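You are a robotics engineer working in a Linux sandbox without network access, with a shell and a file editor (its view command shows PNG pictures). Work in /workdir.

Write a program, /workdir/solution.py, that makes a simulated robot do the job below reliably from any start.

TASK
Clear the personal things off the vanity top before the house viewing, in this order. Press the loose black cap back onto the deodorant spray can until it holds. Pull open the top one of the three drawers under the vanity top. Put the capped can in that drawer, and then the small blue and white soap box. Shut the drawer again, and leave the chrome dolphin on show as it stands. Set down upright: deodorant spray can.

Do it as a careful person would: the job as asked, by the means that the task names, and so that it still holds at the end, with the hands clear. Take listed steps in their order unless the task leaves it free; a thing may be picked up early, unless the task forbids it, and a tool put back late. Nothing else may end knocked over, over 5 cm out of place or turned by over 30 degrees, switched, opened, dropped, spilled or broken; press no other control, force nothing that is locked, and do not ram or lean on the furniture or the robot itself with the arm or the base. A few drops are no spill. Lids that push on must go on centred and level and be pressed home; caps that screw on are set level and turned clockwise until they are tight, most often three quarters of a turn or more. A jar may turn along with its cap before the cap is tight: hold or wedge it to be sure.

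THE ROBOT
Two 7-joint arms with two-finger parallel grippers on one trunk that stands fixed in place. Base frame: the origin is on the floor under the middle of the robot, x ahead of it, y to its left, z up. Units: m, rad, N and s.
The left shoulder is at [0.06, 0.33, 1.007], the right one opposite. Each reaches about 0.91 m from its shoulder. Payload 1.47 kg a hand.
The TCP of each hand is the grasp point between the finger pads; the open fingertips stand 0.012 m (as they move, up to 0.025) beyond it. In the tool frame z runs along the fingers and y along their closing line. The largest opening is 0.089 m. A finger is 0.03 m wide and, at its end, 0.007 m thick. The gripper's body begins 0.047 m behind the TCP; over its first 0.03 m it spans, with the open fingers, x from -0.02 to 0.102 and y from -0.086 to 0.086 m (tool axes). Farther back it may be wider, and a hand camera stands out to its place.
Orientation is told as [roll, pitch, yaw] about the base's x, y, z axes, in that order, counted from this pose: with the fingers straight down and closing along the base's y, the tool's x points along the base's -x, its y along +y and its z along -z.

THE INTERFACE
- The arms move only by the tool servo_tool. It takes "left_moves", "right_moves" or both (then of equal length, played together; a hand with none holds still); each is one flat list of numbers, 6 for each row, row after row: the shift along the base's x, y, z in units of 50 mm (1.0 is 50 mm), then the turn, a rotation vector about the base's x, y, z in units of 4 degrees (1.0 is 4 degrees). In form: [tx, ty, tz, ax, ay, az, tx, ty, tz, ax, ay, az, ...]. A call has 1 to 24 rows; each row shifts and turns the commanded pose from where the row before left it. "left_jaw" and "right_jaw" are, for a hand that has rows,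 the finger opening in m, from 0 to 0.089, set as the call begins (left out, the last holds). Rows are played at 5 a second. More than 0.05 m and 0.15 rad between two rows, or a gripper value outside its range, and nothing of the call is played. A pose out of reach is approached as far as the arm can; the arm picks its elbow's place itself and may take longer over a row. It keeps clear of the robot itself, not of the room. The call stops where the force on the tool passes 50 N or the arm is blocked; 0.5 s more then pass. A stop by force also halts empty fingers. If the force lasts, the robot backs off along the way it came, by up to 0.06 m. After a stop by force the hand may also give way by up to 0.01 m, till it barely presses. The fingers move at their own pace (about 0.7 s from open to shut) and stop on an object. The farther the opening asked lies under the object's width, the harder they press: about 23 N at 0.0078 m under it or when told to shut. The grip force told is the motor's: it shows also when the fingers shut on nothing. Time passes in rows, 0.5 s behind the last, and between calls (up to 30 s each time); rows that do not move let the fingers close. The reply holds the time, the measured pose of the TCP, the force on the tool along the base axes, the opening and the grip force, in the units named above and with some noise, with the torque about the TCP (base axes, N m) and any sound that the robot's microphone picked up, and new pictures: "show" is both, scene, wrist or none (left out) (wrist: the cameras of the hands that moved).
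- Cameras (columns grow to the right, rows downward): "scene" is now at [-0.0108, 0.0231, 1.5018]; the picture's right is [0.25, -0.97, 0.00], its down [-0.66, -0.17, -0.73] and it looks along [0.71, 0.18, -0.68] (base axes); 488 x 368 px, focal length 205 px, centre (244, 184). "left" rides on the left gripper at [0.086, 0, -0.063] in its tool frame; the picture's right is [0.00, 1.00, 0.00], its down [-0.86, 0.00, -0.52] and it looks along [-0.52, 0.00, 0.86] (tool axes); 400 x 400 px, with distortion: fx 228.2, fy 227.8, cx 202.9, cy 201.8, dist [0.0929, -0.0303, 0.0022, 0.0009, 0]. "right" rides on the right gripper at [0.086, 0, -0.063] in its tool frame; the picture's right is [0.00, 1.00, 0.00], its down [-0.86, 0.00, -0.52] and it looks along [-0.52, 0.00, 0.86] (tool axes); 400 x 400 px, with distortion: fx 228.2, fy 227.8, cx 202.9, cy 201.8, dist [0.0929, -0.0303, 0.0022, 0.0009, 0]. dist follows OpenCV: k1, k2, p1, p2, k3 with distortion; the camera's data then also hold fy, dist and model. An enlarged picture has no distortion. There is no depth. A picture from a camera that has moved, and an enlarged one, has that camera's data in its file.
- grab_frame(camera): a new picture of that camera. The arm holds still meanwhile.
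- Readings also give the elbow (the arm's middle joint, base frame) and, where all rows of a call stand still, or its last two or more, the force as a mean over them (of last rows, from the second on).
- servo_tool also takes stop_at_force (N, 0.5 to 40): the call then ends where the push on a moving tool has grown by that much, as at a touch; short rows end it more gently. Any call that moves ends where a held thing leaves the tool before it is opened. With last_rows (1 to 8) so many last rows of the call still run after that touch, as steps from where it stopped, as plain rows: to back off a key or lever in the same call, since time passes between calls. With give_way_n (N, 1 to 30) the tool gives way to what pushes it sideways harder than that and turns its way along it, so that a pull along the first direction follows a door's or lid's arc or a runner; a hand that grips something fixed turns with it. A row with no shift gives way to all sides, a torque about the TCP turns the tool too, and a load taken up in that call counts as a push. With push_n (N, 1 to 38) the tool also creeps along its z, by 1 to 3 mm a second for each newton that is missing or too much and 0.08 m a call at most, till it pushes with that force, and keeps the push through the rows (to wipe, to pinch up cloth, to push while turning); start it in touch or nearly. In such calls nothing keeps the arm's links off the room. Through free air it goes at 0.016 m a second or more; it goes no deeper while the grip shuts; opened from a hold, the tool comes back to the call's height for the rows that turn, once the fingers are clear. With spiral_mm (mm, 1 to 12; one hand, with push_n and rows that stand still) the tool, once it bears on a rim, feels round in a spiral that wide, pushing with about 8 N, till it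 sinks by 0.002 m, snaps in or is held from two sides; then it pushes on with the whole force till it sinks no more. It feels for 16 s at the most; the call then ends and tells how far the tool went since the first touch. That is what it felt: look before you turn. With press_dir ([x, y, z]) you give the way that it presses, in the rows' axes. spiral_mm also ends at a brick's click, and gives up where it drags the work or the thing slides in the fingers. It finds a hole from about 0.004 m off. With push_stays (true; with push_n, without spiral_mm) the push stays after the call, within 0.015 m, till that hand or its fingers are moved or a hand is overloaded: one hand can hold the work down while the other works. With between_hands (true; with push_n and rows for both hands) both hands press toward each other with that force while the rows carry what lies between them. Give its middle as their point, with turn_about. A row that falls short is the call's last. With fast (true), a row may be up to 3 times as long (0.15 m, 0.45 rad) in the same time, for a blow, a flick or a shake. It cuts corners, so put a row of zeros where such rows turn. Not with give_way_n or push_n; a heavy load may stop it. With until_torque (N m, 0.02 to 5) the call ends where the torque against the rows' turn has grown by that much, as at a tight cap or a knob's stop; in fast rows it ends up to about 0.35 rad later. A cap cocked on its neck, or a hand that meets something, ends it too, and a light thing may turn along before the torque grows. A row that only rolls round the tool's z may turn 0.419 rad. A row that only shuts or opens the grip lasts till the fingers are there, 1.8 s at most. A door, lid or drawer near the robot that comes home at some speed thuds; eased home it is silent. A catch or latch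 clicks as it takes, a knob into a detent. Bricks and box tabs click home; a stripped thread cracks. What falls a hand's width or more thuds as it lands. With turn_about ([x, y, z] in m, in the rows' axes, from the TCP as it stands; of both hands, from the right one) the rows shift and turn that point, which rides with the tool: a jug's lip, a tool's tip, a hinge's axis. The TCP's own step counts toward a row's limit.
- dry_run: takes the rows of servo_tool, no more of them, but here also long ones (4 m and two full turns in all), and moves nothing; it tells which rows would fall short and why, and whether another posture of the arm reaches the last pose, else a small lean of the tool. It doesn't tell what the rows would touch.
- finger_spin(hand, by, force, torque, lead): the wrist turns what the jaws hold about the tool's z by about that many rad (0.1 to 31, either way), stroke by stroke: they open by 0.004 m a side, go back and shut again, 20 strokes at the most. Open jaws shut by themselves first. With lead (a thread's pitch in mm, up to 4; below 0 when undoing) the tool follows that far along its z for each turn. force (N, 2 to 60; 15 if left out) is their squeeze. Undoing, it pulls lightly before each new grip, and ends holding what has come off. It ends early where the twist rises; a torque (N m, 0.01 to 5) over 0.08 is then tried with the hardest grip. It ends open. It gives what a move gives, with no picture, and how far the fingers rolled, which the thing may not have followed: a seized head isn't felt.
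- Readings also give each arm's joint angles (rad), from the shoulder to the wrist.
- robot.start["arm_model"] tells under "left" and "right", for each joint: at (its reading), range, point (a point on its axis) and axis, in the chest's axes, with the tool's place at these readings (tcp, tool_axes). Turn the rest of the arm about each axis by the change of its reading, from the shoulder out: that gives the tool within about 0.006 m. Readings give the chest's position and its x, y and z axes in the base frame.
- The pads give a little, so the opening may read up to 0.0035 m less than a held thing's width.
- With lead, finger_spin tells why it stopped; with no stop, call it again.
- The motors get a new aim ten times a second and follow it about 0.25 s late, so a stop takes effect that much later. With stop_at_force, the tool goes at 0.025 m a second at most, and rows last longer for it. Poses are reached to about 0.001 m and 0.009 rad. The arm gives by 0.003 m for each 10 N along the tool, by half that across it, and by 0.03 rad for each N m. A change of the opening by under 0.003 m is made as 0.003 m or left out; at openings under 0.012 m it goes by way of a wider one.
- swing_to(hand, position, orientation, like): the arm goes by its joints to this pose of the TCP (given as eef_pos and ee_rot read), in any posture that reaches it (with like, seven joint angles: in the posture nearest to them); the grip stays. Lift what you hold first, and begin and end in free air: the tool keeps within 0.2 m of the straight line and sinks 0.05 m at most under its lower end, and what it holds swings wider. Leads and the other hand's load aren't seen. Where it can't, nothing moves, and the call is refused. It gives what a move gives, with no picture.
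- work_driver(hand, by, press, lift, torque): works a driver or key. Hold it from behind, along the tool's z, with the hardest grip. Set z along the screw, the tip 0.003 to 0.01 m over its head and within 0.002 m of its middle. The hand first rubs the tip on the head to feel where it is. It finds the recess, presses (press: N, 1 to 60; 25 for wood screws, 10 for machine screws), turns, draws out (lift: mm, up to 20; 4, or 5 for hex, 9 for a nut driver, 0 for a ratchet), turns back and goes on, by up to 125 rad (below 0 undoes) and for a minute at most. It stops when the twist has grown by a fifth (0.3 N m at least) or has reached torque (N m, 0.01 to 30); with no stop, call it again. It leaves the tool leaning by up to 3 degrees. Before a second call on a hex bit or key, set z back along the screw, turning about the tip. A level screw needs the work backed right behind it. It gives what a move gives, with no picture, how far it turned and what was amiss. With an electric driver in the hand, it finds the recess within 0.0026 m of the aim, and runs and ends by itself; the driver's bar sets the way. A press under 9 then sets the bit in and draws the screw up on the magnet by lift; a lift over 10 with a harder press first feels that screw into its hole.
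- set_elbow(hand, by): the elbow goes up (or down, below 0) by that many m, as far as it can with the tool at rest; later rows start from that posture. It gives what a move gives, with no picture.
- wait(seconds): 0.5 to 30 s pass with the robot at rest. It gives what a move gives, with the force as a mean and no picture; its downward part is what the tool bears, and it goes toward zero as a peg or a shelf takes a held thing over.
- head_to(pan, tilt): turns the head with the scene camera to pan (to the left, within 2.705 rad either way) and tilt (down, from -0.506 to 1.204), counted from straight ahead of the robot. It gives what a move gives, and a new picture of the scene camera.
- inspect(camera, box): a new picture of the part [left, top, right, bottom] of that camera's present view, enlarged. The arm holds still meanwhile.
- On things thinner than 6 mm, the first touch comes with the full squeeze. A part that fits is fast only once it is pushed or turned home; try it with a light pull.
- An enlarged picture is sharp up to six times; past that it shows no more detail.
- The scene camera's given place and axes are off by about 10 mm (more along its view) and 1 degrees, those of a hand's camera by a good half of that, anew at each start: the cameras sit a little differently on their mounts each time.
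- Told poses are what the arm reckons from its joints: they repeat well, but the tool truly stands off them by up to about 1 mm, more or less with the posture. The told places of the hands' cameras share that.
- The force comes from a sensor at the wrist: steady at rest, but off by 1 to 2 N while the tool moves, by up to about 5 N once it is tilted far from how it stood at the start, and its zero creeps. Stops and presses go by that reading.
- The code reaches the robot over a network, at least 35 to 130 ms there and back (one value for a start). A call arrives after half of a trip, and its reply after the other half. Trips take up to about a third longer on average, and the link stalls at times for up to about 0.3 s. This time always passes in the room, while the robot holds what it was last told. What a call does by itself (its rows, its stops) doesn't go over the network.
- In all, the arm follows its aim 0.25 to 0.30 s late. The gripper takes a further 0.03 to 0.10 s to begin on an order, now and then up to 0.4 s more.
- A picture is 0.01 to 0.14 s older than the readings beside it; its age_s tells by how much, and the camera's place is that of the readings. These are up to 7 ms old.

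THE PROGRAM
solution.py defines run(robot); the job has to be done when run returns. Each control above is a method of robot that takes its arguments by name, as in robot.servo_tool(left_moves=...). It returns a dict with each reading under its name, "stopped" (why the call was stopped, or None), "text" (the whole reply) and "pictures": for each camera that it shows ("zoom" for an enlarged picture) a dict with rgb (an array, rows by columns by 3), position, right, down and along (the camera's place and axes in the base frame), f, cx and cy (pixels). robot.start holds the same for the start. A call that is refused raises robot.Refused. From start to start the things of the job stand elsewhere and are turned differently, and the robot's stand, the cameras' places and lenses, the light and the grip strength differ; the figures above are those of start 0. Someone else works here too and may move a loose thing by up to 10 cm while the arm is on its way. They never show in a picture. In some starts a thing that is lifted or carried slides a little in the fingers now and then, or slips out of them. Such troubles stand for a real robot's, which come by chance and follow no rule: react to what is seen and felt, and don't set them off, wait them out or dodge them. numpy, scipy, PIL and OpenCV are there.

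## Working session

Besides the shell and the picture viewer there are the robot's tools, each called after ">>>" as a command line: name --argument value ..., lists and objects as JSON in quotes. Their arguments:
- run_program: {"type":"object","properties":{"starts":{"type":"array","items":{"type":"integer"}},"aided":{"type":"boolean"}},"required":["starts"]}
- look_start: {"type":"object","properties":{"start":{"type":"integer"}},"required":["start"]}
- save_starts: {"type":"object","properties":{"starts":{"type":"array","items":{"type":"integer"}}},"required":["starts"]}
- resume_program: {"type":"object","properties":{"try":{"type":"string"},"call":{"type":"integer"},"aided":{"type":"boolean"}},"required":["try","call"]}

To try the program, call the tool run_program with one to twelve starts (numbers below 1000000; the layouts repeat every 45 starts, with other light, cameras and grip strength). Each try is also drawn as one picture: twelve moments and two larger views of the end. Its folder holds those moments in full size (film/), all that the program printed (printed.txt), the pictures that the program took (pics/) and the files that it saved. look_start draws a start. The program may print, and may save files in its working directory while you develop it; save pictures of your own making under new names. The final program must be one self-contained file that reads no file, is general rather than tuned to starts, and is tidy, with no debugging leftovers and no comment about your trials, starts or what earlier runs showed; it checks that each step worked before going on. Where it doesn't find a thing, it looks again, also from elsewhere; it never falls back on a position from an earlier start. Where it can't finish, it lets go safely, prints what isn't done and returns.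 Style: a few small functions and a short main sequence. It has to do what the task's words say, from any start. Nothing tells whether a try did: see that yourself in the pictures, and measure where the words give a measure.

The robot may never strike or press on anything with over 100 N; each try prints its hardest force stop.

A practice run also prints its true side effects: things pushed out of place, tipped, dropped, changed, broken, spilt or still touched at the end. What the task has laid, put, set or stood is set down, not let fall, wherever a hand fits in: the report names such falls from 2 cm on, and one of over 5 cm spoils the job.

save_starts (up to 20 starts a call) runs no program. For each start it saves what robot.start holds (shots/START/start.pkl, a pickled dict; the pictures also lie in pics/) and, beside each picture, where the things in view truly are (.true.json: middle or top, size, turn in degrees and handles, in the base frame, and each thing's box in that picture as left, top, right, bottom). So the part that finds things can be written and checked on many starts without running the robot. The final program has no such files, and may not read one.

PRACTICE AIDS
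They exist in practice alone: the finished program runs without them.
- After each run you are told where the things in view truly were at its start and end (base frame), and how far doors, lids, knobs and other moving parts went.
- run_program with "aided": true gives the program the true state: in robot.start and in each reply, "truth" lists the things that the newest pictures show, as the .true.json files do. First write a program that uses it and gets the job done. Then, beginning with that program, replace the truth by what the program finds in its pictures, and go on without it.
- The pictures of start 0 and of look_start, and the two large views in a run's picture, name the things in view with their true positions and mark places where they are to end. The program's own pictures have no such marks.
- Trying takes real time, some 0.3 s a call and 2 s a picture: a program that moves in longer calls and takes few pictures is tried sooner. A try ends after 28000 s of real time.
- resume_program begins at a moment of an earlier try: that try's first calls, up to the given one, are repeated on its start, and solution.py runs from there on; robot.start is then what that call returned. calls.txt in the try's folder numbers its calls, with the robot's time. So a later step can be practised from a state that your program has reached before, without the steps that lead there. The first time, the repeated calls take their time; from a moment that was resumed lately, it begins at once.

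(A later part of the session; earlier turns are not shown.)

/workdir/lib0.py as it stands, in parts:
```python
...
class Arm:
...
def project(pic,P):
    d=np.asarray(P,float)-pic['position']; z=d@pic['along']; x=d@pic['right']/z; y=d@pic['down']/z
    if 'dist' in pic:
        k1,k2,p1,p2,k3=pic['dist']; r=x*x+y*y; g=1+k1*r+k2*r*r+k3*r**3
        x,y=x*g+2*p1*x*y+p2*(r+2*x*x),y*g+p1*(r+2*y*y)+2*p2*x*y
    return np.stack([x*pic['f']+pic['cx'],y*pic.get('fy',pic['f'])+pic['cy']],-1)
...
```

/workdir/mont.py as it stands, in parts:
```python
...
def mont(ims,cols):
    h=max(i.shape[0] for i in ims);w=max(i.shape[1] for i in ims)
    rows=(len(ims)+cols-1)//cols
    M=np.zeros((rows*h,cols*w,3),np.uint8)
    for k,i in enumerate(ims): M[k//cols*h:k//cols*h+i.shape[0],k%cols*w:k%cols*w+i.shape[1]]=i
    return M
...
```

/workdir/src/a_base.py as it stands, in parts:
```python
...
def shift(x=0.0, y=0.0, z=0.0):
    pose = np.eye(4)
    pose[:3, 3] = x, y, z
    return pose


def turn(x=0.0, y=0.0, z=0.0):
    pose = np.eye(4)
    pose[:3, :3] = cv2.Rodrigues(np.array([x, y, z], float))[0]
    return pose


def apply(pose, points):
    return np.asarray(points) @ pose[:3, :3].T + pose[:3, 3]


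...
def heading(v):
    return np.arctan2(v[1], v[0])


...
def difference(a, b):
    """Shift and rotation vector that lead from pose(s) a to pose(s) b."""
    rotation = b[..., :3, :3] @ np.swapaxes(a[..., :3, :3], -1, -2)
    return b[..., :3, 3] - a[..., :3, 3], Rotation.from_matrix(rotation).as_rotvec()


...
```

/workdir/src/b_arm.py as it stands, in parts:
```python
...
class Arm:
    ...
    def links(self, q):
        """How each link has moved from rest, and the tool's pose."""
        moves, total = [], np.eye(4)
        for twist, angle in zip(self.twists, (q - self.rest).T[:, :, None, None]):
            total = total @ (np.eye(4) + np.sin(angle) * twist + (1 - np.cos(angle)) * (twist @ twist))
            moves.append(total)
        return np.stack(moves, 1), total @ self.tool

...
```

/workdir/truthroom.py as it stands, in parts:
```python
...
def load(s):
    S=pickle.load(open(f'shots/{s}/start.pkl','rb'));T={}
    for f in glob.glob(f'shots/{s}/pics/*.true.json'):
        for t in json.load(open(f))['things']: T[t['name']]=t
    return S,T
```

```bash
cd /workdir && cat lib0.py cal0.py geo.py truthroom.py mont.py ml.py summ.py; python summ.py
```

```text
import numpy as np, pickle, cv2
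from scipy.spatial.transform import Rotation as Rot
R0=np.diag([-1.,1,-1])
def rot(v): return cv2.Rodrigues(np.asarray(v,float))[0]
def rvec(R): return Rot.from_matrix(R).as_rotvec()
def tool(az,tilt,roll=0):
    """fingers tilted toward azimuth az; camera on the far/top side for roll 0"""
    return rot([0,0,az])@rot([0,-tilt,0])@rot([0,0,np.pi+roll])@R0
class Arm:
    def __init__(s,start,h):
        m=start['arm_model'][h]; C=np.array(start['chest axes']).T; o=np.array(start['chest position'])
        s.at=np.array(m['at']); s.lim=np.array(m['range'])
        s.P=np.array(m['point'])@C.T+o; s.A=np.array(m['axis'])@C.T; s.A/=np.linalg.norm(s.A,axis=1)[:,None]
        s.tcp=C@m['tcp']+o; s.R=C@np.array(m['tool_axes']).T
    def fk(s,q):
        R=np.eye(3);t=np.zeros(3);P=[];A=[]
        for i in range(7):
            P.append(R@s.P[i]+t);A.append(R@s.A[i])
            r=rot(s.A[i]*(q[i]-s.at[i])); t=t+R@(s.P[i]-r@s.P[i]); R=R@r
        return R@s.tcp+t,R@s.R,np.array(P),np.array(A)
    def ik(s,p,R,q0,n=60):
        q=np.array(q0,float)
        for _ in range(n):
            pp,RR,P,A=s.fk(q)
            e=np.r_[p-pp,0.3*cv2.Rodrigues(R@RR.T)[0].ravel()]
            if np.linalg.norm(e)<3e-4: return q,True
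            J=np.vstack([np.cross(A,pp-P).T,0.3*A.T])
            d=J.T@np.linalg.solve(J@J.T+1e-4*np.eye(6),e)
            q=np.clip(q+d*min(1,0.4/np.abs(d).max()),s.lim[:,0]+.03,s.lim[:,1]-.03)
        return q,False
class Bot:
    def __init__(s,robot):
        s.r=robot; s.last=robot.start; s.log=[]
    def call(s,name,**k):
        o=getattr(s.r,name)(**k)
        if 'left_eef_pos' in o: s.last=o
        return o
    def pose(s,h):
        return np.array(s.last[h+'_eef_pos']),Rot.from_euler('xyz',s.last[h+'_ee_rot']).as_matrix()@R0
    def rows(s,h,p,R,step=0.04,astep=0.13):
        p0,Ra=s.pose(h); d=np.asarray(p)-p0; w=rvec((Ra if R is None else R)@Ra.T)
        n=int(max(1,np.ceil(np.linalg.norm(d)/step),np.ceil(np.linalg.norm(w)/astep)))
        return [np.r_[d/n/0.05,np.degrees(w)/n/4]]*n
    def go(s,h,p,R=None,jaw=None,step=0.04,astep=0.13,**k):
        rows=s.rows(h,p,R,step,astep)
        for i in range(0,len(rows),24):
            a={h+'_moves':[float(x) for x in np.ravel(rows[i:i+24])]}
            if jaw is not None:a[h+'_jaw']=jaw
            o=s.call('servo_tool',**a,**k)
            if o['stopped']: print('  stopped',o['stopped']);break
        return o
    def jaw(s,h,w,n=3):
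        return s.call('servo_tool',**{h+'_moves':[0.]*(6*n),h+'_jaw':w})
    def swing(s,h,p,R,like=None):
        k={} if like is None else {'like':[float(x) for x in like]}
        return s.call('swing_to',hand=h,position=[float(x) for x in p],orientation=[float(x) for x in Rot.from_matrix(R@R0).as_euler('xyz')],**k)
    def snap(s,cam,name,box=None):
        o=s.r.grab_frame(camera=cam) if box is None else s.r.inspect(camera=cam,box=[int(b) for b in box])
        pic=o['pictures'][cam if box is None else 'zoom']
        s.log.append(dict(name=name,cam=cam,pic=pic,state={k:v for k,v in s.last.items() if k not in('pictures','text')},truth=o.get('truth')))
        pickle.dump(s.log,open('log.pkl','wb'))
        return pic
    def show(s,h,tag=''):
        l=s.last
        print(tag,'t',l['t'],l[h+'_eef_pos'],l[h+'_ee_rot'],'F',l[h+'_force'],'T',l[h+'_torque'],'w',l[h+'_grip_width'],l[h+'_finger_force'],'q',l[h+'_joint angles'],l['stopped'],{k:v for k,v in l.items() if 'sound' in k})
def project(pic,P):
    d=np.asarray(P,float)-pic['position']; z=d@pic['along']; x=d@pic['right']/z; y=d@pic['down']/z
    if 'dist' in pic:
        k1,k2,p1,p2,k3=pic['dist']; r=x*x+y*y; g=1+k1*r+k2*r*r+k3*r**3
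        x,y=x*g+2*p1*x*y+p2*(r+2*x*x),y*g+p1*(r+2*y*y)+2*p2*x*y
    return np.stack([x*pic['f']+pic['cx'],y*pic.get('fy',pic['f'])+pic['cy']],-1)
def ray(pic,uv):
    uv=np.asarray(uv,float).reshape(-1,1,2)
    K=np.array([[pic['f'],0,pic['cx']],[0,pic.get('fy',pic['f']),pic['cy']],[0,0,1]])
    n=cv2.undistortPoints(uv,K,np.array(pic.get('dist',np.zeros(5)),float)).reshape(-1,2)
    return n[:,:1]*pic['right']+n[:,1:]*pic['down']+pic['along']
def onz(pic,uv,z):
    d=ray(pic,uv); return pic['position']+d*((z-pic['position'][2])/d[:,2:])
import pickle,json,numpy as np,cv2
from lib0 import *
from scipy.ndimage import map_coordinates
from scipy.optimize import least_squares
CAM_AT=np.array([0.086,0,-0.063]); a=np.arctan2(0.5178,0.8555)
CAM_AX=np.array([[0,1,0],[-np.cos(a),0,-np.sin(a)],[-np.sin(a),0,np.cos(a)]]).T
def toolcam(pic,e):
    A=CAM_AX@rot(e[3:]); d=dict(pic); d.update(position=CAM_AT+CAM_AX@e[:3],right=A[:,0],down=A[:,1],along=A[:,2]); return d
def edges(m):
    E=[((m[4],.0497,m[0]),(m[4],.0470,m[0])),((.010,.0444,m[1]),(-.010,.0444,m[1])),((m[2],.0444,.007),(m[2],.0444,-.020)),((m[4],m[3],-.005),(m[4],m[3],.009))]
    A=[];B=[]
    for sg in(1,-1):
        for k,(p,q) in enumerate(E):
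            p=np.array(p)*[1,sg,1];q=np.array(q)*[1,sg,1]
            n=4 if k==0 else 10
            for t in np.linspace(0,1,n): A.append(p+(q-p)*t);B.append(-sg*(q-p)/np.linalg.norm(q-p)*1e-4)
    return np.array(A),np.array(B)
def pn(pic,e,m):
    A,B=edges(m);c=toolcam(pic,e);u=project(c,A);t=project(c,A+B)-u;t/=np.linalg.norm(t,axis=1)[:,None]
    return u,np.c_[t[:,1],-t[:,0]]
def samp(g,u): return map_coordinates(g,[u[...,1]-.5,u[...,0]-.5],order=1,mode='nearest')
def calib(pic,m):
    g=cv2.GaussianBlur(pic['rgb'].mean(2),(0,0),0.7)
    lg=np.log(g+15)
    best=None;sm=cv2.GaussianBlur(lg,(0,0),1.5)
    for dz in np.arange(-.012,.0121,.003):
        u,n=pn(pic,np.array([0,0,dz,0,0,0.]),m)
        sh=np.stack(np.meshgrid(np.arange(-32,33,2),np.arange(-32,33,2)),-1).reshape(-1,1,2)
        sc=(samp(sm,u+sh+3*n)-samp(sm,u+sh-3*n)).mean(1);k=sc.argmax()
        if best is None or sc[k]>best[0]: best=(sc[k],dz,sh[k,0])
    e=np.array([-best[2][0]*.1/228,-best[2][1]*.1/228,best[1],0,0,0])
    for r in(6,3,2):
        u,n=pn(pic,e,m);s=np.arange(-r,r+.01,.1)
        U=u[:,None]+s[None,:,None]*n[:,None]
        gr=samp(g,U+.7*n[:,None])-samp(g,U-.7*n[:,None])
        w=np.maximum(gr-0.6*gr.max(1,keepdims=True),0)+1e-9
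        tg=u+((w*s).sum(1)/w.sum(1))[:,None]*n
        f=lambda e:np.r_[((pn(pic,e,m)[0]-tg)*n).sum(1)/0.3,e[:3]/.004,e[3:]/.007]
        o=least_squares(f,e,loss='soft_l1',x_scale=.001);e=o.x
    return e,tg,n,np.abs(o.fun[:-6]).mean()*.3,best[0]
M=np.array([0.01099,0.01232,-0.01585,0.05116,0.01479])
if __name__=='__main__':
    m=M.copy()
    P=[pickle.load(open(f'shots/{s}/start.pkl','rb'))['pictures'][h] for s in range(45) for h in('left','right')]
    for it in range(3):
        R=[calib(p,m) for p in P];E=np.array([r[0] for r in R])
        print(m.round(5),(E.mean(0)*1e3).round(2),(E.std(0)*1e3).round(2),np.round(np.sort([r[3] for r in R])[[0,45,-3,-1]],2),np.round(np.sort([r[4] for r in R])[[0,45,-1]],2))
        from scipy.sparse import lil_matrix
        N=len(R[0][1])
        def f(x):
            mm=x[:5];return np.concatenate([np.r_[((pn(p,x[5+6*i:11+6*i],mm)[0]-r[1])*r[2]).sum(1)/.3,x[5+6*i:8+6*i]/.003,x[8+6*i:11+6*i]/.006] for i,(p,r) in enumerate(zip(P,R))])
        S=lil_matrix((90*(N+6),545),dtype=int);S[:,:5]=1
        for i in range(90):S[i*(N+6):(i+1)*(N+6),5+6*i:11+6*i]=1
        o=least_squares(f,np.r_[m,E.ravel()],jac_sparsity=S,x_scale=.001,max_nfev=15,loss="soft_l1");m=o.x[:5]
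    print(m.round(5))
from cal0 import *
from mont import mont
def fix(pic,e):
    A=np.array([pic['right'],pic['down'],pic['along']]).T;B=A@rot(e[3:]);d=dict(pic)
    d.update(position=pic['position']+A@e[:3],right=B[:,0],down=B[:,1],along=B[:,2]);return d
def rect(pic,o,U,V,ur,vr,res,tick=0.05):
    us=np.arange(ur[0],ur[1],res*np.sign(ur[1]-ur[0]));vs=np.arange(vr[0],vr[1],res*np.sign(vr[1]-vr[0]))
    P=np.array(o)+us[None,:,None]*np.array(U)+vs[:,None,None]*np.array(V)
    uv=(project(pic,P)-.5).astype(np.float32)
    im=cv2.remap(pic['rgb'][...,::-1].copy(),uv[...,0],uv[...,1],cv2.INTER_CUBIC)
    for i,u in enumerate(us):
        if abs(u/tick-round(u/tick))<res/tick/2: im[::4,i]=(0,0,255);cv2.putText(im,f'{u*100:.0f}',(i+1,10),0,.35,(0,0,160))
    for i,v in enumerate(vs):
        if abs(v/tick-round(v/tick))<res/tick/2: im[i,::4]=(0,0,255);cv2.putText(im,f'{v*100:.0f}',(1,i-1),0,.35,(0,0,160))
    return im
def tri(obs):
    A=np.zeros((3,3));b=np.zeros(3)
    for pic,uv in obs:
        d=ray(pic,uv)[0];d/=np.linalg.norm(d);Q=np.eye(3)-np.outer(d,d);A+=Q;b+=Q@pic['position']
    p=np.linalg.solve(A,b);return p,[np.round(project(c,p)-uv,1) for c,uv in obs]
if __name__=='__main__':
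    L5=pickle.load(open('runs/005_start0/log.pkl','rb'));L6=pickle.load(open('runs/006_start0/log.pkl','rb'))
    for l in [L5[4],L5[6],L5[10],L6[1],L6[5]]: 
        r=calib(l['pic'],M);print((r[0]*1e3).round(1),r[3])
    e=calib(L5[10]['pic'],M)[0]
    K=np.array([.632,.06,.68])
    print('nozzle',project(fix(L5[7]['pic'],e),[.84,-.035,1.004]),project(fix(L5[9]['pic'],e),[.84,-.035,1.004]),'knob',project(fix(L6[2]['pic'],e),K),project(fix(L6[6]['pic'],e),K))
    print('stem foot',tri([(fix(L6[2]['pic'],e),(286,130)),(fix(L6[6]['pic'],e),(244,64))]))
    print('plate tip',tri([(fix(L6[2]['pic'],e),(258,398)),(fix(L6[6]['pic'],e),(257,356))]))
    a=rect(fix(L5[4]['pic'],e),[.632,.06,.85],[0,1,0],[1,0,0],(.4,-.6),(.5,-.08),.00125)
    b=rect(fix(L5[10]['pic'],e),[.655,.06,0],[0,1,0],[0,0,1],(.3,-.3),(.88,.3),.00125)
    cv2.imwrite('v/a.png',np.hstack([a[:460],b[:460]]))
import json,glob,pickle,os,numpy as np
def load(s):
    S=pickle.load(open(f'shots/{s}/start.pkl','rb'));T={}
    for f in glob.glob(f'shots/{s}/pics/*.true.json'):
        for t in json.load(open(f))['things']: T[t['name']]=t
    return S,T
import pickle,sys,numpy as np,cv2
def mont(ims,cols):
    h=max(i.shape[0] for i in ims);w=max(i.shape[1] for i in ims)
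    rows=(len(ims)+cols-1)//cols
    M=np.zeros((rows*h,cols*w,3),np.uint8)
    for k,i in enumerate(ims): M[k//cols*h:k//cols*h+i.shape[0],k%cols*w:k%cols*w+i.shape[1]]=i
    return M
if __name__=='__main__':
    cam=sys.argv[1]; ims=[]
    for s in sys.argv[3:]:
        d=pickle.load(open(f'shots/{s}/start.pkl','rb'))
        im=d['pictures'][cam]['rgb'][...,::-1].copy()
        cv2.putText(im,s,(5,20),0,0.7,(0,0,255),2); ims.append(im)
    cv2.imwrite(sys.argv[2],mont(ims,3))
import sys,pickle,cv2
from mont import mont
L=pickle.load(open(sys.argv[1]+'/log.pkl','rb'))
idx=[int(i) for i in sys.argv[3:]] or range(len(L))
ims=[]
for i in idx:
    im=L[i]['pic']['rgb'][...,::-1].copy(); cv2.putText(im,f"{i} {L[i]['name']}",(5,20),0,0.6,(0,0,255),2); ims.append(im)
cv2.imwrite('v/a.png',mont(ims,int(sys.argv[2])))
import pickle,json,glob,os
for s in range(45):
    if not os.path.exists(f'shots/{s}'): continue
    d=pickle.load(open(f'shots/{s}/start.pkl','rb'))
    T={}
    for f in glob.glob(f'shots/{s}/pics/*.true.json'):
        for t in json.load(open(f))['things']: T[t['name']]=t
    out=f"{s:2d} "
    for n,t in sorted(T.items()):
        if 'handles' in t: out+=f" |{n[:8]} h{t['handles']} ax{t['axis'][:2]} {t['shut_open']}"
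        else: out+=f" |{n[:5]} {t['centre']} {t['size']} {t['yaw']}"
    print(out, 'L',d['left_eef_pos'],'R',d['right_eef_pos'], d['chest position'][2], d['head pan, tilt'])
 0  |deodo [0.84, -0.035, 0.927] [0.048, 0.048, 0.154] 92.0 |soap  [0.851, 0.136, 0.867] [0.092, 0.062, 0.034] 96.0 |vanity t h[[0.632, 0.06, 0.68]] ax[-1.0, 0.0] [0.0, 0.293] L [0.3433, 0.1862, 1.1654] R [0.355, -0.1656, 1.1601] 1.007 [0.248, 0.749]
 1  |deodo [0.66, -0.103, 0.927] [0.048, 0.048, 0.154] 171.0 |soap  [0.792, 0.146, 0.867] [0.092, 0.062, 0.034] -139.0 |vanity t h[[0.632, 0.06, 0.68]] ax[-1.0, 0.0] [0.0, 0.293] |window b h[[0.405, -0.878, 0.92]] ax[0.0, 0.0] [0.0, 90.0] L [0.3609, 0.1517, 1.144] R [0.3573, -0.5984, 1.1353] 1.007 [0.182, 0.761]
 2  |deodo [0.731, -0.236, 0.927] [0.048, 0.048, 0.154] -169.0 |soap  [0.874, 0.07, 0.867] [0.092, 0.062, 0.034] -134.0 |vanity t h[[0.581, 0.06, 0.68]] ax[-1.0, 0.0] [0.0, 0.293] |window b h[[0.355, -0.878, 0.92]] ax[0.0, 0.0] [0.0, 90.0] L [0.3651, 0.1416, 1.2124] R [0.3405, -0.6156, 1.1546] 1.007 [0.019, 0.881]
 3  |deodo [0.676, -0.093, 0.927] [0.048, 0.048, 0.154] -56.0 |soap  [0.907, 0.03, 0.867] [0.092, 0.062, 0.034] 88.0 |vanity t h[[0.582, 0.01, 0.68]] ax[-1.0, 0.0] [0.0, 0.293] L [0.3734, 0.1186, 1.1827] R [0.344, -0.1863, 1.135] 1.0069 [0.229, 0.764]
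 4  |deodo [0.815, 0.103, 0.927] [0.048, 0.048, 0.154] -84.0 |lid [0.68, -0.15, 0.871] [0.048, 0.048, 0.043] 180.0 |soap  [0.597, 0.109, 0.867] [0.092, 0.062, 0.034] -15.0 |vanity t h[[0.532, 0.06, 0.68]] ax[-1.0, 0.0] [0.0, 0.293] L [0.3465, 0.1825, 1.1358] R [0.37, -0.1306, 1.1524] 1.0069 [-0.061, 0.993]
 5  |deodo [0.631, -0.075, 0.927] [0.048, 0.048, 0.154] -88.0 |soap  [0.644, 0.142, 0.867] [0.092, 0.062, 0.034] 110.0 |vanity t h[[0.532, 0.01, 0.68]] ax[-1.0, 0.0] [0.0, 0.293] L [0.3498, 0.176, 1.1534] R [0.355, -0.1655, 1.2044] 1.0069 [0.131, 1.019]
 6  |deodo [0.791, 0.012, 0.927] [0.048, 0.048, 0.154] -43.0 |soap  [0.772, 0.216, 0.867] [0.092, 0.062, 0.034] 151.0 |vanity t h[[0.582, 0.06, 0.68]] ax[-1.0, 0.0] [0.0, 0.293] L [0.3585, 0.1586, 1.1749] R [0.3798, -0.0927, 1.2019] 1.007 [0.295, 0.977]
 7  |deodo [0.826, 0.123, 0.927] [0.048, 0.048, 0.154] 89.0 |soap  [0.838, -0.048, 0.867] [0.092, 0.062, 0.034] 163.0 |vanity t h[[0.581, 0.06, 0.68]] ax[-1.0, 0.0] [0.0, 0.293] L [0.351, 0.1732, 1.1526] R [0.3769, -0.1062, 1.1931] 1.0069 [0.211, 0.787]
 8  |deodo [0.869, -0.018, 0.927] [0.048, 0.048, 0.154] -9.0 |soap  [0.754, 0.293, 0.867] [0.092, 0.062, 0.034] 116.0 |vanity t h[[0.581, 0.1, 0.68]] ax[-0.71, -0.71] [0.0, 0.293] L [0.3507, 0.1742, 1.1481] R [0.3695, -0.1304, 1.2268] 1.0069 [0.014, 0.86]
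 9  |deodo [0.564, -0.279, 0.927] [0.048, 0.048, 0.154] -17.0 |soap  [0.685, 0.013, 0.867] [0.092, 0.062, 0.034] 97.0 |vanity t h[[0.532, 0.01, 0.68]] ax[-1.0, 0.0] [0.0, 0.293] L [0.3131, 0.0678, 1.2445] R [0.3483, -0.1787, 1.2091] 1.0071 [-0.248, 0.867]
10  |deodo [0.804, 0.06, 0.927] [0.048, 0.048, 0.154] 88.0 |lid [0.68, -0.2, 0.871] [0.048, 0.048, 0.043] 180.0 |soap  [0.582, -0.093, 0.867] [0.092, 0.062, 0.034] -61.0 |vanity t h[[0.532, 0.01, 0.68]] ax[-1.0, 0.0] [0.0, 0.293] L [0.3643, 0.1422, 1.2133] R [0.4401, -0.2454, 1.1425] 1.0069 [0.077, 0.873]
11  |deodo [0.741, -0.25, 0.927] [0.048, 0.048, 0.154] -6.0 |soap  [0.822, 0.092, 0.867] [0.092, 0.062, 0.034] -89.0 |vanity t h[[0.582, 0.06, 0.68]] ax[-1.0, 0.0] [0.0, 0.293] |window b h[[0.355, -0.878, 0.92]] ax[0.0, 0.0] [0.0, 90.0] L [0.3637, 0.1462, 1.2078] R [0.3401, -0.6165, 1.1786] 1.0069 [0.045, 0.942]
12  |deodo [0.799, 0.049, 0.927] [0.048, 0.048, 0.154] 42.0 |lid [0.68, -0.15, 0.871] [0.048, 0.048, 0.043] 180.0 |soap  [0.829, 0.163, 0.867] [0.092, 0.062, 0.034] 179.0 |vanity t h[[0.531, 0.06, 0.68]] ax[-1.0, 0.0] [0.0, 0.293] L [0.3386, 0.1965, 1.157] R [0.3805, -0.0937, 1.1466] 1.007 [-0.195, 0.984]
13  |deodo [0.696, 0.092, 0.927] [0.048, 0.048, 0.154] -22.0 |soap  [0.621, 0.325, 0.867] [0.092, 0.062, 0.034] 45.0 |vanity t h[[0.581, 0.1, 0.68]] ax[-0.71, -0.71] [0.0, 0.293] L [0.3398, 0.1956, 1.1909] R [0.3774, -0.1012, 1.2049] 1.0071 [0.031, 0.794]
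14  |chrom [0.321, -0.774, 0.918] [0.139, 0.064, 0.136] 135.0 |deodo [0.655, -0.451, 0.927] [0.048, 0.048, 0.154] -174.0 |lid [0.41, -0.622, 0.871] [0.048, 0.048, 0.043] 135.0 |soap  [0.692, -0.532, 0.867] [0.092, 0.062, 0.034] -143.0 |vanity t h[[0.454, -0.369, 0.68]] ax[-0.71, 0.71] [0.0, 0.293] L [0.3199, -0.0013, 1.2441] R [0.3293, -0.4954, 1.147] 1.0069 [-0.419, 0.904]
15  |deodo [0.579, -0.083, 0.927] [0.048, 0.048, 0.154] 151.0 |lid [0.68, -0.15, 0.871] [0.048, 0.048, 0.043] 180.0 |soap  [0.805, 0.033, 0.867] [0.092, 0.062, 0.034] 134.0 |vanity t h[[0.532, 0.06, 0.68]] ax[-1.0, 0.0] [0.0, 0.293] L [0.3626, 0.1478, 1.153] R [0.3679, -0.1332, 1.1726] 1.007 [0.293, 0.922]
16  |deodo [0.852, 0.052, 0.927] [0.048, 0.048, 0.154] -114.0 |soap  [0.788, 0.177, 0.867] [0.092, 0.062, 0.034] -133.0 |vanity t h[[0.581, 0.06, 0.68]] ax[-1.0, 0.0] [0.0, 0.293] L [0.3513, 0.1738, 1.144] R [0.3756, -0.1083, 1.2045] 1.007 [-0.166, 0.824]
17  |deodo [0.643, -0.068, 0.927] [0.048, 0.048, 0.154] -106.0 |lid [0.68, -0.15, 0.871] [0.048, 0.048, 0.043] 180.0 |soap  [0.84, 0.06, 0.867] [0.092, 0.062, 0.034] -54.0 |vanity t h[[0.532, 0.06, 0.68]] ax[-1.0, 0.0] [0.0, 0.293] L [0.3683, 0.1336, 1.2204] R [0.3588, -0.1574, 1.1897] 1.007 [0.175, 0.929]
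18  |deodo [0.806, -0.139, 0.927] [0.048, 0.048, 0.154] 13.0 |soap  [0.775, 0.174, 0.867] [0.092, 0.062, 0.034] 21.0 |vanity t h[[0.582, 0.01, 0.68]] ax[-1.0, 0.0] [0.0, 0.293] L [0.3644, 0.1427, 1.2322] R [0.3438, -0.1877, 1.2209] 1.0071 [0.15, 0.813]
19  |deodo [0.615, 0.027, 0.927] [0.048, 0.048, 0.154] 91.0 |lid [0.68, -0.15, 0.871] [0.048, 0.048, 0.043] 180.0 |soap  [0.615, 0.186, 0.867] [0.092, 0.062, 0.034] 82.0 |vanity t h[[0.532, 0.06, 0.68]] ax[-1.0, 0.0] [0.0, 0.293] L [0.331, 0.2081, 1.2059] R [0.3818, -0.0874, 1.1853] 1.0071 [-0.079, 0.995]
20  |deodo [0.753, 0.155, 0.927] [0.048, 0.048, 0.154] -24.0 |lid [0.68, -0.2, 0.871] [0.048, 0.048, 0.043] 180.0 |soap  [0.6, -0.139, 0.867] [0.092, 0.062, 0.034] 85.0 |vanity t h[[0.532, 0.01, 0.68]] ax[-1.0, 0.0] [0.0, 0.293] L [0.3518, 0.6037, 1.1959] R [0.371, -0.1246, 1.1506] 1.007 [0.164, 0.84]
21  |deodo [0.629, 0.043, 0.927] [0.048, 0.048, 0.154] -69.0 |soap  [0.799, 0.044, 0.867] [0.092, 0.062, 0.034] -60.0 |vanity t h[[0.582, 0.06, 0.68]] ax[-1.0, 0.0] [0.0, 0.293] L [0.3403, 0.1936, 1.181] R [0.359, -0.1562, 1.2011] 1.007 [0.182, 0.895]
22  |deodo [0.907, -0.164, 0.927] [0.048, 0.048, 0.154] 58.0 |lid [0.68, -0.2, 0.871] [0.048, 0.048, 0.043] 180.0 |soap  [0.886, 0.045, 0.867] [0.092, 0.062, 0.034] 50.0 |vanity t h[[0.532, 0.01, 0.68]] ax[-1.0, 0.0] [0.0, 0.293] L [0.375, 0.113, 1.1376] R [0.3356, -0.2025, 1.1579] 1.0071 [0.115, 0.82]
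23  |deodo [0.814, 0.017, 0.927] [0.048, 0.048, 0.154] 33.0 |soap  [0.796, 0.219, 0.867] [0.092, 0.062, 0.034] -140.0 |vanity t h[[0.582, 0.06, 0.68]] ax[-1.0, 0.0] [0.0, 0.293] L [0.3506, 0.1736, 1.1556] R [0.3799, -0.0946, 1.1894] 1.0069 [0.223, 0.756]
24  |deodo [0.649, -0.221, 0.927] [0.048, 0.048, 0.154] -69.0 |soap  [0.679, 0.046, 0.867] [0.092, 0.062, 0.034] 169.0 |vanity t h[[0.532, 0.06, 0.68]] ax[-1.0, 0.0] [0.0, 0.293] L [0.3611, 0.1514, 1.1846] R [0.3427, -0.1893, 1.2435] 1.0071 [-0.028, 0.93]
25  |deodo [0.632, -0.013, 0.927] [0.048, 0.048, 0.154] -16.0 |soap  [0.888, 0.069, 0.867] [0.092, 0.062, 0.034] 117.0 |vanity t h[[0.582, 0.01, 0.68]] ax[-1.0, 0.0] [0.0, 0.293] L [0.372, 0.1224, 1.2097] R [0.345, -0.1853, 1.1608] 1.0072 [-0.021, 0.799]
26  |deodo [0.7, -0.013, 0.927] [0.048, 0.048, 0.154] -58.0 |soap  [0.887, 0.173, 0.867] [0.092, 0.062, 0.034] 87.0 |vanity t h[[0.581, 0.06, 0.68]] ax[-1.0, 0.0] [0.0, 0.293] L [0.3559, 0.1637, 1.1791] R [0.3729, -0.1195, 1.1838] 1.0072 [0.08, 0.813]
27  |deodo [0.739, -0.056, 0.927] [0.048, 0.048, 0.154] 93.0 |soap  [0.89, 0.107, 0.867] [0.092, 0.062, 0.034] 65.0 |vanity t h[[0.631, 0.06, 0.68]] ax[-1.0, 0.0] [0.0, 0.293] L [0.3711, 0.125, 1.2158] R [0.3582, -0.1581, 1.2444] 1.007 [-0.023, 0.782]
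28  |deodo [0.595, -0.658, 0.927] [0.048, 0.048, 0.154] 82.0 |lid [0.375, -0.658, 0.871] [0.048, 0.048, 0.043] 135.0 |soap  [0.743, -0.521, 0.867] [0.092, 0.062, 0.034] 123.0 |vanity t h[[0.418, -0.404, 0.68]] ax[-0.71, 0.71] [0.0, 0.293] L [0.3915, -0.0231, 1.1417] R [0.422, -0.5167, 1.212] 1.0071 [-0.513, 0.908]
29  |deodo [0.645, -0.18, 0.927] [0.048, 0.048, 0.154] -88.0 |soap  [0.658, -0.044, 0.867] [0.092, 0.062, 0.034] 76.0 |vanity t h[[0.582, 0.01, 0.68]] ax[-1.0, 0.0] [0.0, 0.293] L [0.3807, 0.095, 1.1536] R [0.3268, -0.216, 1.1957] 1.0071 [0.183, 1.054]
30  |deodo [0.679, -0.216, 0.927] [0.048, 0.048, 0.154] -174.0 |lid [0.63, -0.15, 0.871] [0.048, 0.048, 0.043] 180.0 |soap  [0.827, -0.038, 0.867] [0.092, 0.062, 0.034] 176.0 |vanity t h[[0.482, 0.06, 0.68]] ax[-1.0, 0.0] [0.0, 0.293] L [0.3805, 0.0921, 1.2064] R [0.3471, -0.1828, 1.2007] 1.0071 [-0.243, 0.958]
31  |deodo [0.638, -0.003, 0.927] [0.048, 0.048, 0.154] 109.0 |lid [0.68, -0.15, 0.871] [0.048, 0.048, 0.043] 180.0 |soap  [0.877, 0.171, 0.867] [0.092, 0.062, 0.034] -150.0 |vanity t h[[0.532, 0.06, 0.68]] ax[-1.0, 0.0] [0.0, 0.293] L [0.3626, 0.1471, 1.2355] R [0.3574, -0.1597, 1.1746] 1.0069 [0.154, 0.827]
32  |deodo [0.633, 0.236, 0.927] [0.048, 0.048, 0.154] 63.0 |soap  [0.738, -0.028, 0.867] [0.092, 0.062, 0.034] 27.0 |vanity t h[[0.531, 0.06, 0.68]] ax[-1.0, 0.0] [0.0, 0.293] L [0.3264, 0.2166, 1.2192] R [0.3737, -0.1173, 1.2411] 1.0069 [-0.119, 1.054]
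33  |deodo [0.626, 0.138, 0.927] [0.048, 0.048, 0.154] -171.0 |soap  [0.843, 0.002, 0.867] [0.092, 0.062, 0.034] 55.0 |vanity t h[[0.582, 0.06, 0.68]] ax[-1.0, 0.0] [0.0, 0.293] L [0.331, 0.6251, 1.1432] R [0.3596, -0.1552, 1.243] 1.007 [0.007, 0.92]
34  |deodo [0.77, -0.267, 0.927] [0.048, 0.048, 0.154] 30.0 |soap  [0.744, 0.167, 0.867] [0.092, 0.062, 0.034] -98.0 |vanity t h[[0.632, 0.06, 0.68]] ax[-1.0, 0.0] [0.0, 0.293] L [0.3614, 0.1501, 1.1827] R [0.3427, -0.189, 1.1573] 1.0071 [-0.199, 0.724]
35  |deodo [0.703, 0.049, 0.927] [0.048, 0.048, 0.154] 128.0 |soap  [0.822, 0.03, 0.867] [0.092, 0.062, 0.034] -87.0 |vanity t h[[0.582, 0.01, 0.68]] ax[-1.0, 0.0] [0.0, 0.293] L [0.3707, 0.1261, 1.2228] R [0.3581, -0.1586, 1.1964] 1.007 [-0.126, 0.963]
36  |deodo [0.741, -0.003, 0.927] [0.048, 0.048, 0.154] 16.0 |soap  [0.616, 0.237, 0.867] [0.092, 0.062, 0.034] -78.0 |vanity t h[[0.582, 0.06, 0.68]] ax[-1.0, 0.0] [0.0, 0.293] L [0.3497, 0.1776, 1.2015] R [0.3634, -0.1457, 1.1941] 1.007 [-0.061, 0.983]
37  |deodo [0.777, -0.045, 0.927] [0.048, 0.048, 0.154] -67.0 |soap  [0.858, 0.051, 0.867] [0.092, 0.062, 0.034] 35.0 |vanity t h[[0.632, 0.06, 0.68]] ax[-1.0, 0.0] [0.0, 0.293] L [0.3599, 0.1547, 1.2291] R [0.3582, -0.1589, 1.1771] 1.0071 [-0.072, 0.75]
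38  |deodo [0.624, -0.158, 0.927] [0.048, 0.048, 0.154] -43.0 |soap  [0.665, 0.14, 0.867] [0.092, 0.062, 0.034] -103.0 |vanity t h[[0.582, 0.01, 0.68]] ax[-1.0, 0.0] [0.0, 0.293] L [0.3726, 0.1217, 1.2184] R [0.3657, -0.1405, 1.2186] 1.0071 [0.087, 0.824]
39  |deodo [0.782, -0.16, 0.927] [0.048, 0.048, 0.154] 13.0 |soap  [0.678, 0.238, 0.867] [0.092, 0.062, 0.034] -19.0 |vanity t h[[0.532, 0.06, 0.68]] ax[-1.0, 0.0] [0.0, 0.293] |window b h[[0.305, -0.878, 0.92]] ax[0.0, 0.0] [0.0, 90.0] L [0.3578, 0.1597, 1.1976] R [0.3561, -0.5998, 1.2369] 1.0071 [0.195, 0.803]
40  |deodo [0.682, -0.105, 0.927] [0.048, 0.048, 0.154] -110.0 |soap  [0.848, 0.092, 0.867] [0.092, 0.062, 0.034] 55.0 |vanity t h[[0.632, 0.01, 0.68]] ax[-1.0, 0.0] [0.0, 0.293] L [0.3707, 0.1256, 1.1612] R [0.3476, -0.1806, 1.1537] 1.0069 [0.188, 0.927]
41  |deodo [0.697, 0.017, 0.927] [0.048, 0.048, 0.154] 71.0 |soap  [0.722, 0.155, 0.867] [0.092, 0.062, 0.034] 25.0 |vanity t h[[0.582, 0.06, 0.68]] ax[-1.0, 0.0] [0.0, 0.293] L [0.3478, 0.1795, 1.2211] R [0.368, -0.1347, 1.2075] 1.0071 [0.316, 0.984]
42  |deodo [0.856, 0.27, 0.927] [0.048, 0.048, 0.154] -61.0 |soap  [0.568, 0.264, 0.867] [0.092, 0.062, 0.034] -40.0 |vanity t h[[0.51, 0.171, 0.68]] ax[-0.71, -0.71] [0.0, 0.293] L [0.3203, 0.225, 1.2299] R [0.3823, -0.085, 1.2246] 1.0068 [0.051, 0.855]
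43  |deodo [0.763, 0.058, 0.927] [0.048, 0.048, 0.154] -17.0 |soap  [0.85, 0.237, 0.867] [0.092, 0.062, 0.034] -28.0 |vanity t h[[0.632, 0.06, 0.68]] ax[-1.0, 0.0] [0.0, 0.293] L [0.3284, 0.2126, 1.2431] R [0.3665, -0.1386, 1.1589] 1.0071 [0.211, 0.908]
44  |chrom [0.334, -0.898, 0.918] [0.139, 0.064, 0.136] 135.0 |deodo [0.631, -0.639, 0.927] [0.048, 0.048, 0.154] 12.0 |lid [0.445, -0.658, 0.871] [0.048, 0.048, 0.043] 135.0 |soap  [0.566, -0.718, 0.867] [0.092, 0.062, 0.034] -96.0 |vanity t h[[0.489, -0.404, 0.68]] ax[-0.71, 0.71] [0.0, 0.293] L [0.3853, -0.0708, 1.1152] R [0.1862, -0.7103, 1.2065] 1.0068 [-0.55, 0.888]
```

```bash
cd /workdir && python mont.py scene v/a.png 0 8 28 30 22 44 && ls runs/ && ls runs/012_start3 runs/006_start0
```

```text
002_start1
005_start0
006_start0
007_start0
008_start0
009_start0
010_start0
011_start0
012_start3
runs/006_start0:
calls.txt
film
film.png
log.pkl
pics
printed.txt
solution.py

runs/012_start3:
calls.txt
film
film.png
pics
printed.txt
solution.py
```

View /workdir/v/a.png

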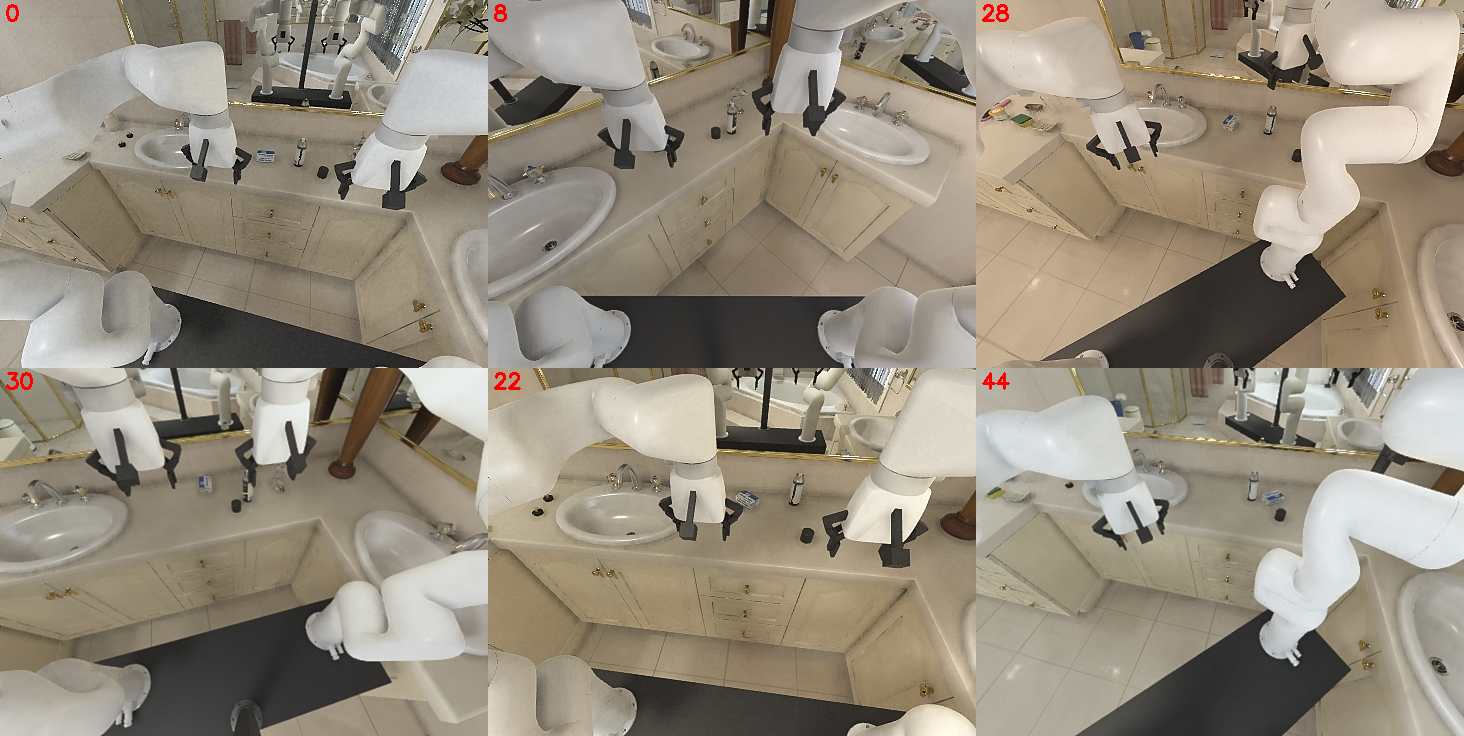

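```bash
cd /workdir && cat > src/e_body.py <<'EOF'
# ---------------------------------------------------------------- moving

PARK = np.array([-1.9, -0.2, 0.0, 1.75, 0.0, 1.52, 0.0])  # folded outward, out of the head's view


class Body:
    """The robot's controls, in terms of poses."""

    def __init__(self, robot):
        self.robot, self.state = robot, dict(robot.start)
        self.arms = {hand: Arm(robot.start, hand) for hand in HANDS}

    def call(self, control, **arguments):
        reply = getattr(self.robot, control)(**arguments)
        self.state.update(reply)
        return reply

    def pose(self, hand):
        pose = shift(*self.state[hand + "_eef_pos"])
        pose[:3, :3] = Rotation.from_euler("xyz", self.state[hand + "_ee_rot"]).as_matrix()
        return pose @ DOWN

    def joints(self, hand):
        return np.array(self.state[hand + "_joint angles"])

    def width(self, hand):
        return self.state[hand + "_grip_width"]

    def play(self, hand, rows, **options):
        """Play rows of [shift, rotation vector]; returns why they were stopped, or None."""
        rows = np.asarray(rows) / np.repeat([0.05, np.radians(4)], 3)
        for first in range(0, len(rows), 24):
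            options[hand + "_moves"] = rows[first:first + 24].ravel().tolist()
            if self.call("servo_tool", **options)["stopped"]:
                break
        return self.state["stopped"]

    def move(self, hand, goal, step=0.04, **options):
        """Go straight to the goal pose and settle there."""
        offset, rotation = difference(self.pose(hand), goal)
        count = int(1 + max(np.linalg.norm(offset) / step, np.linalg.norm(rotation) / (3 * step)))
        return self.play(hand, [np.r_[offset, rotation] / count] * count + [np.zeros(6)], **options)

    def grip(self, hand, jaw):
        self.play(hand, np.zeros((3, 6)), **{hand + "_jaw": jaw})
        return self.width(hand)

    def swing(self, hand, q):
        """Go to a posture by the joints, in steps short enough for the tool to stay near a line."""
        arm, first = self.arms[hand], self.joints(hand)
        steps = int(1 + np.abs(q - first)[:6].max() / 1.1)
        for like in np.linspace(first, q, steps + 1)[1:]:
            pose = arm.links(like[None])[1][0] @ DOWN
            self.call("swing_to", hand=hand, position=pose[:3, 3].tolist(), like=like.tolist(),
                      orientation=Rotation.from_matrix(pose[:3, :3]).as_euler("xyz").tolist())

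    def park(self, hand):
        q = np.r_[PARK[:6], self.joints(hand)[6]]
        if np.abs(q - self.joints(hand)).max() > 0.15:
            self.swing(hand, q)


EOF
cat > solution.py <<'EOF'
import sys,pickle,time
sys.path.insert(0,'/workdir')
exec(''.join(open(f'/workdir/src/{f}.py').read() for f in('a_base','b_arm','c_room','d_plan','e_body')))
from lib0 import project
def run(robot):
    b=Body(robot);log=[]
    def keep(name,cam,o):
        log.append(dict(name=name,cam=cam,pic=o['pictures'].get('zoom') or o['pictures'][cam],state={k:v for k,v in b.state.items() if k not in('pictures','text','truth')},truth=o.get('truth')));return log[-1]['pic']
    d=[t for t in robot.start['truth'] if t['name']=='vanity top drawer'][0]
    V=shift(*d['handles'][0][:2])@turn(z=heading(-np.array(d['axis'])))
    for h in HANDS: b.park(h)
    keep('wide','scene',b.call('head_to',pan=-.22,tilt=.8))
    c=apply(V,(.15,-.1,.85));p=keep('wide2','scene',b.call('head_to',pan=float(heading(c)),tilt=.72))
    def zoom(name,P):
        u=project(p,apply(V,P));lo,hi=u.min(0),u.max(0);s=max((hi-lo)/(488,368));m=(lo+hi)/2
        box=np.r_[m-s*np.array([244,184]),m+s*np.array([244,184])].round().astype(int)
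        keep(name,'scene',b.call('inspect',camera='scene',box=np.clip(box,0,[488,368,488,368]).tolist()))
    zoom('L',[(x,y,z) for x in(0,.42) for y in(-.15,.3) for z in(.85,1.0)])
    zoom('R',[(x,y,z) for x in(0,.42) for y in(-.55,-.1) for z in(.85,1.0)])
    zoom('K',[(0,y,z) for y in(-.25,.25) for z in(.2,.85)])
    pickle.dump(log,open('log.pkl','wb'))
    print(b.state['t'],b.joints('left'),b.joints('right'))
EOF
```

```text
(no output)
```

>>> run_program --starts '[0,8,28,44]' --aided true

```text
start 0: the program ran to its end; ended at 16 s after 11 calls; force stops 0; side effects: none; picture: runs/013_start0/film.png
truly, at the start (base frame, m): deodorant can middle [0.84, -0.035, 0.927], turned 92.0 degrees; vanity top drawer middle [0.793, 0.06, 0.638], slid to 0.0 (shut 0.0, open 0.293); soap box middle [0.851, 0.136, 0.867], turned 96.0 degrees
truly, at the end (base frame, m): deodorant can middle [0.84, -0.035, 0.927], turned 92.0 degrees; vanity top drawer middle [0.793, 0.06, 0.638], slid to 0.0 (shut 0.0, open 0.293); soap box middle [0.851, 0.136, 0.867], turned 96.0 degrees
truly, parts that move: vanity top drawer slides from 0 (shut) to 293 (open) mm: 0 at the start, 0 to 0 on the way, 0 at the end
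15.6 [-1.819 -0.204 -0.072  1.752 -0.012  1.518 -2.484] [-1.812 -0.202 -0.075  1.751 -0.016  1.52  -2.388]

start 8: the program ran to its end; ended at 16 s after 11 calls; force stops 0; side effects: none; picture: runs/013_start8/film.png
truly, at the start (base frame, m): deodorant can middle [0.869, -0.018, 0.927], turned -9.0 degrees; vanity top drawer middle [0.695, 0.214, 0.638], slid to 0.0 (shut 0.0, open 0.293); soap box middle [0.754, 0.293, 0.867], turned 116.0 degrees
truly, at the end (base frame, m): deodorant can middle [0.869, -0.018, 0.927], turned -9.0 degrees; vanity top drawer middle [0.695, 0.214, 0.638], slid to 0.0 (shut 0.0, open 0.293); soap box middle [0.754, 0.293, 0.867], turned 116.0 degrees
truly, parts that move: vanity top drawer slides from 0 (shut) to 293 (open) mm: 0 at the start, 0 to 0 on the way, 0 at the end; side basin cold tap turns from 0 (shut) to 90 (open) degrees: 0 at the start, 0 to 0 on the way, 0 at the end
15.6 [-1.824 -0.199 -0.065  1.747 -0.014  1.525 -2.508] [-1.815 -0.202 -0.072  1.752 -0.014  1.522 -2.492]

start 28: the program ran to its end; ended at 13 s after 9 calls; force stops 0; side effects: none; picture: runs/013_start28/film.png
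truly, at the start (base frame, m): deodorant can middle [0.595, -0.658, 0.927], turned 82.0 degrees; vanity top drawer middle [0.532, -0.518, 0.638], slid to 0.0 (shut 0.0, open 0.293); soap box middle [0.743, -0.521, 0.867], turned 123.0 degrees; lid middle [0.375, -0.658, 0.871], turned 135.0 degrees
truly, at the end (base frame, m): deodorant can middle [0.595, -0.658, 0.927], turned 82.0 degrees; vanity top drawer middle [0.532, -0.518, 0.638], slid to 0.0 (shut 0.0, open 0.293); soap box middle [0.743, -0.521, 0.867], turned 123.0 degrees; window basin hot tap middle [-0.405, -0.907, 0.919], turned to 0.0 degrees (shut 0.0, open 90.0)
truly, parts that move: vanity top drawer slides from 0 (shut) to 293 (open) mm: 0 at the start, 0 to 0 on the way, 0 at the end; window basin hot tap turns from 0 (shut) to 90 (open) degrees: 0 at the start, 0 to 0 on the way, 0 at the end
12.2 [-1.808 -0.201 -0.077  1.751 -0.017  1.522 -2.304] [-1.833 -0.195 -0.059  1.744 -0.01   1.525  2.639]

start 44: the program ran to its end; ended at 10 s after 9 calls; force stops 0; side effects: none; picture: runs/013_start44/film.png
truly, at the start (base frame, m): deodorant can middle [0.631, -0.639, 0.927], turned 12.0 degrees; vanity top drawer middle [0.603, -0.518, 0.638], slid to 0.0 (shut 0.0, open 0.293); soap box middle [0.566, -0.718, 0.867], turned -96.0 degrees; chrome dolphin middle [0.334, -0.898, 0.918], turned 135.0 degrees; lid middle [0.445, -0.658, 0.871], turned 135.0 degrees
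truly, at the end (base frame, m): deodorant can middle [0.631, -0.639, 0.927], turned 12.0 degrees; vanity top drawer middle [0.603, -0.518, 0.638], slid to 0.0 (shut 0.0, open 0.293); soap box middle [0.566, -0.718, 0.867], turned -96.0 degrees; window basin hot tap middle [-0.334, -0.907, 0.919], turned to 0.0 degrees (shut 0.0, open 90.0)
truly, parts that move: vanity top drawer slides from 0 (shut) to 293 (open) mm: 0 at the start, 0 to 0 on the way, 0 at the end; window basin hot tap turns from 0 (shut) to 90 (open) degrees: 0 at the start, 0 to 0 on the way, 0 at the end
9.6 [-1.822 -0.199 -0.066  1.749 -0.014  1.52  -2.227] [-1.918 -0.199  0.016  1.751  0.002  1.52   1.895]
```

```bash
cd /workdir && cat > mm.py <<'EOF'
# mm.py RUN cols starts(comma) idx(comma) [scale]
import sys,pickle,cv2
from mont import mont
ims=[]
for s in sys.argv[3].split(','):
    L=pickle.load(open(f'runs/{int(sys.argv[1]):03d}_start{s}/log.pkl','rb'))
    for i in (range(len(L)) if sys.argv[4]=='all' else map(int,sys.argv[4].split(','))):
        im=L[i]['pic']['rgb'][...,::-1].copy()
        if len(sys.argv)>5: im=cv2.resize(im,None,fx=float(sys.argv[5]),fy=float(sys.argv[5]),interpolation=cv2.INTER_AREA)
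        cv2.putText(im,f"{s}/{i} {L[i]['name']}",(5,15),0,0.5,(0,0,255),1); ims.append(im)
cv2.imwrite('v/a.png',mont(ims,int(sys.argv[2])))
EOF
python mm.py 13 4 0,8,28,44 0,2,3,4 0.85
```

```text
(no output)
```

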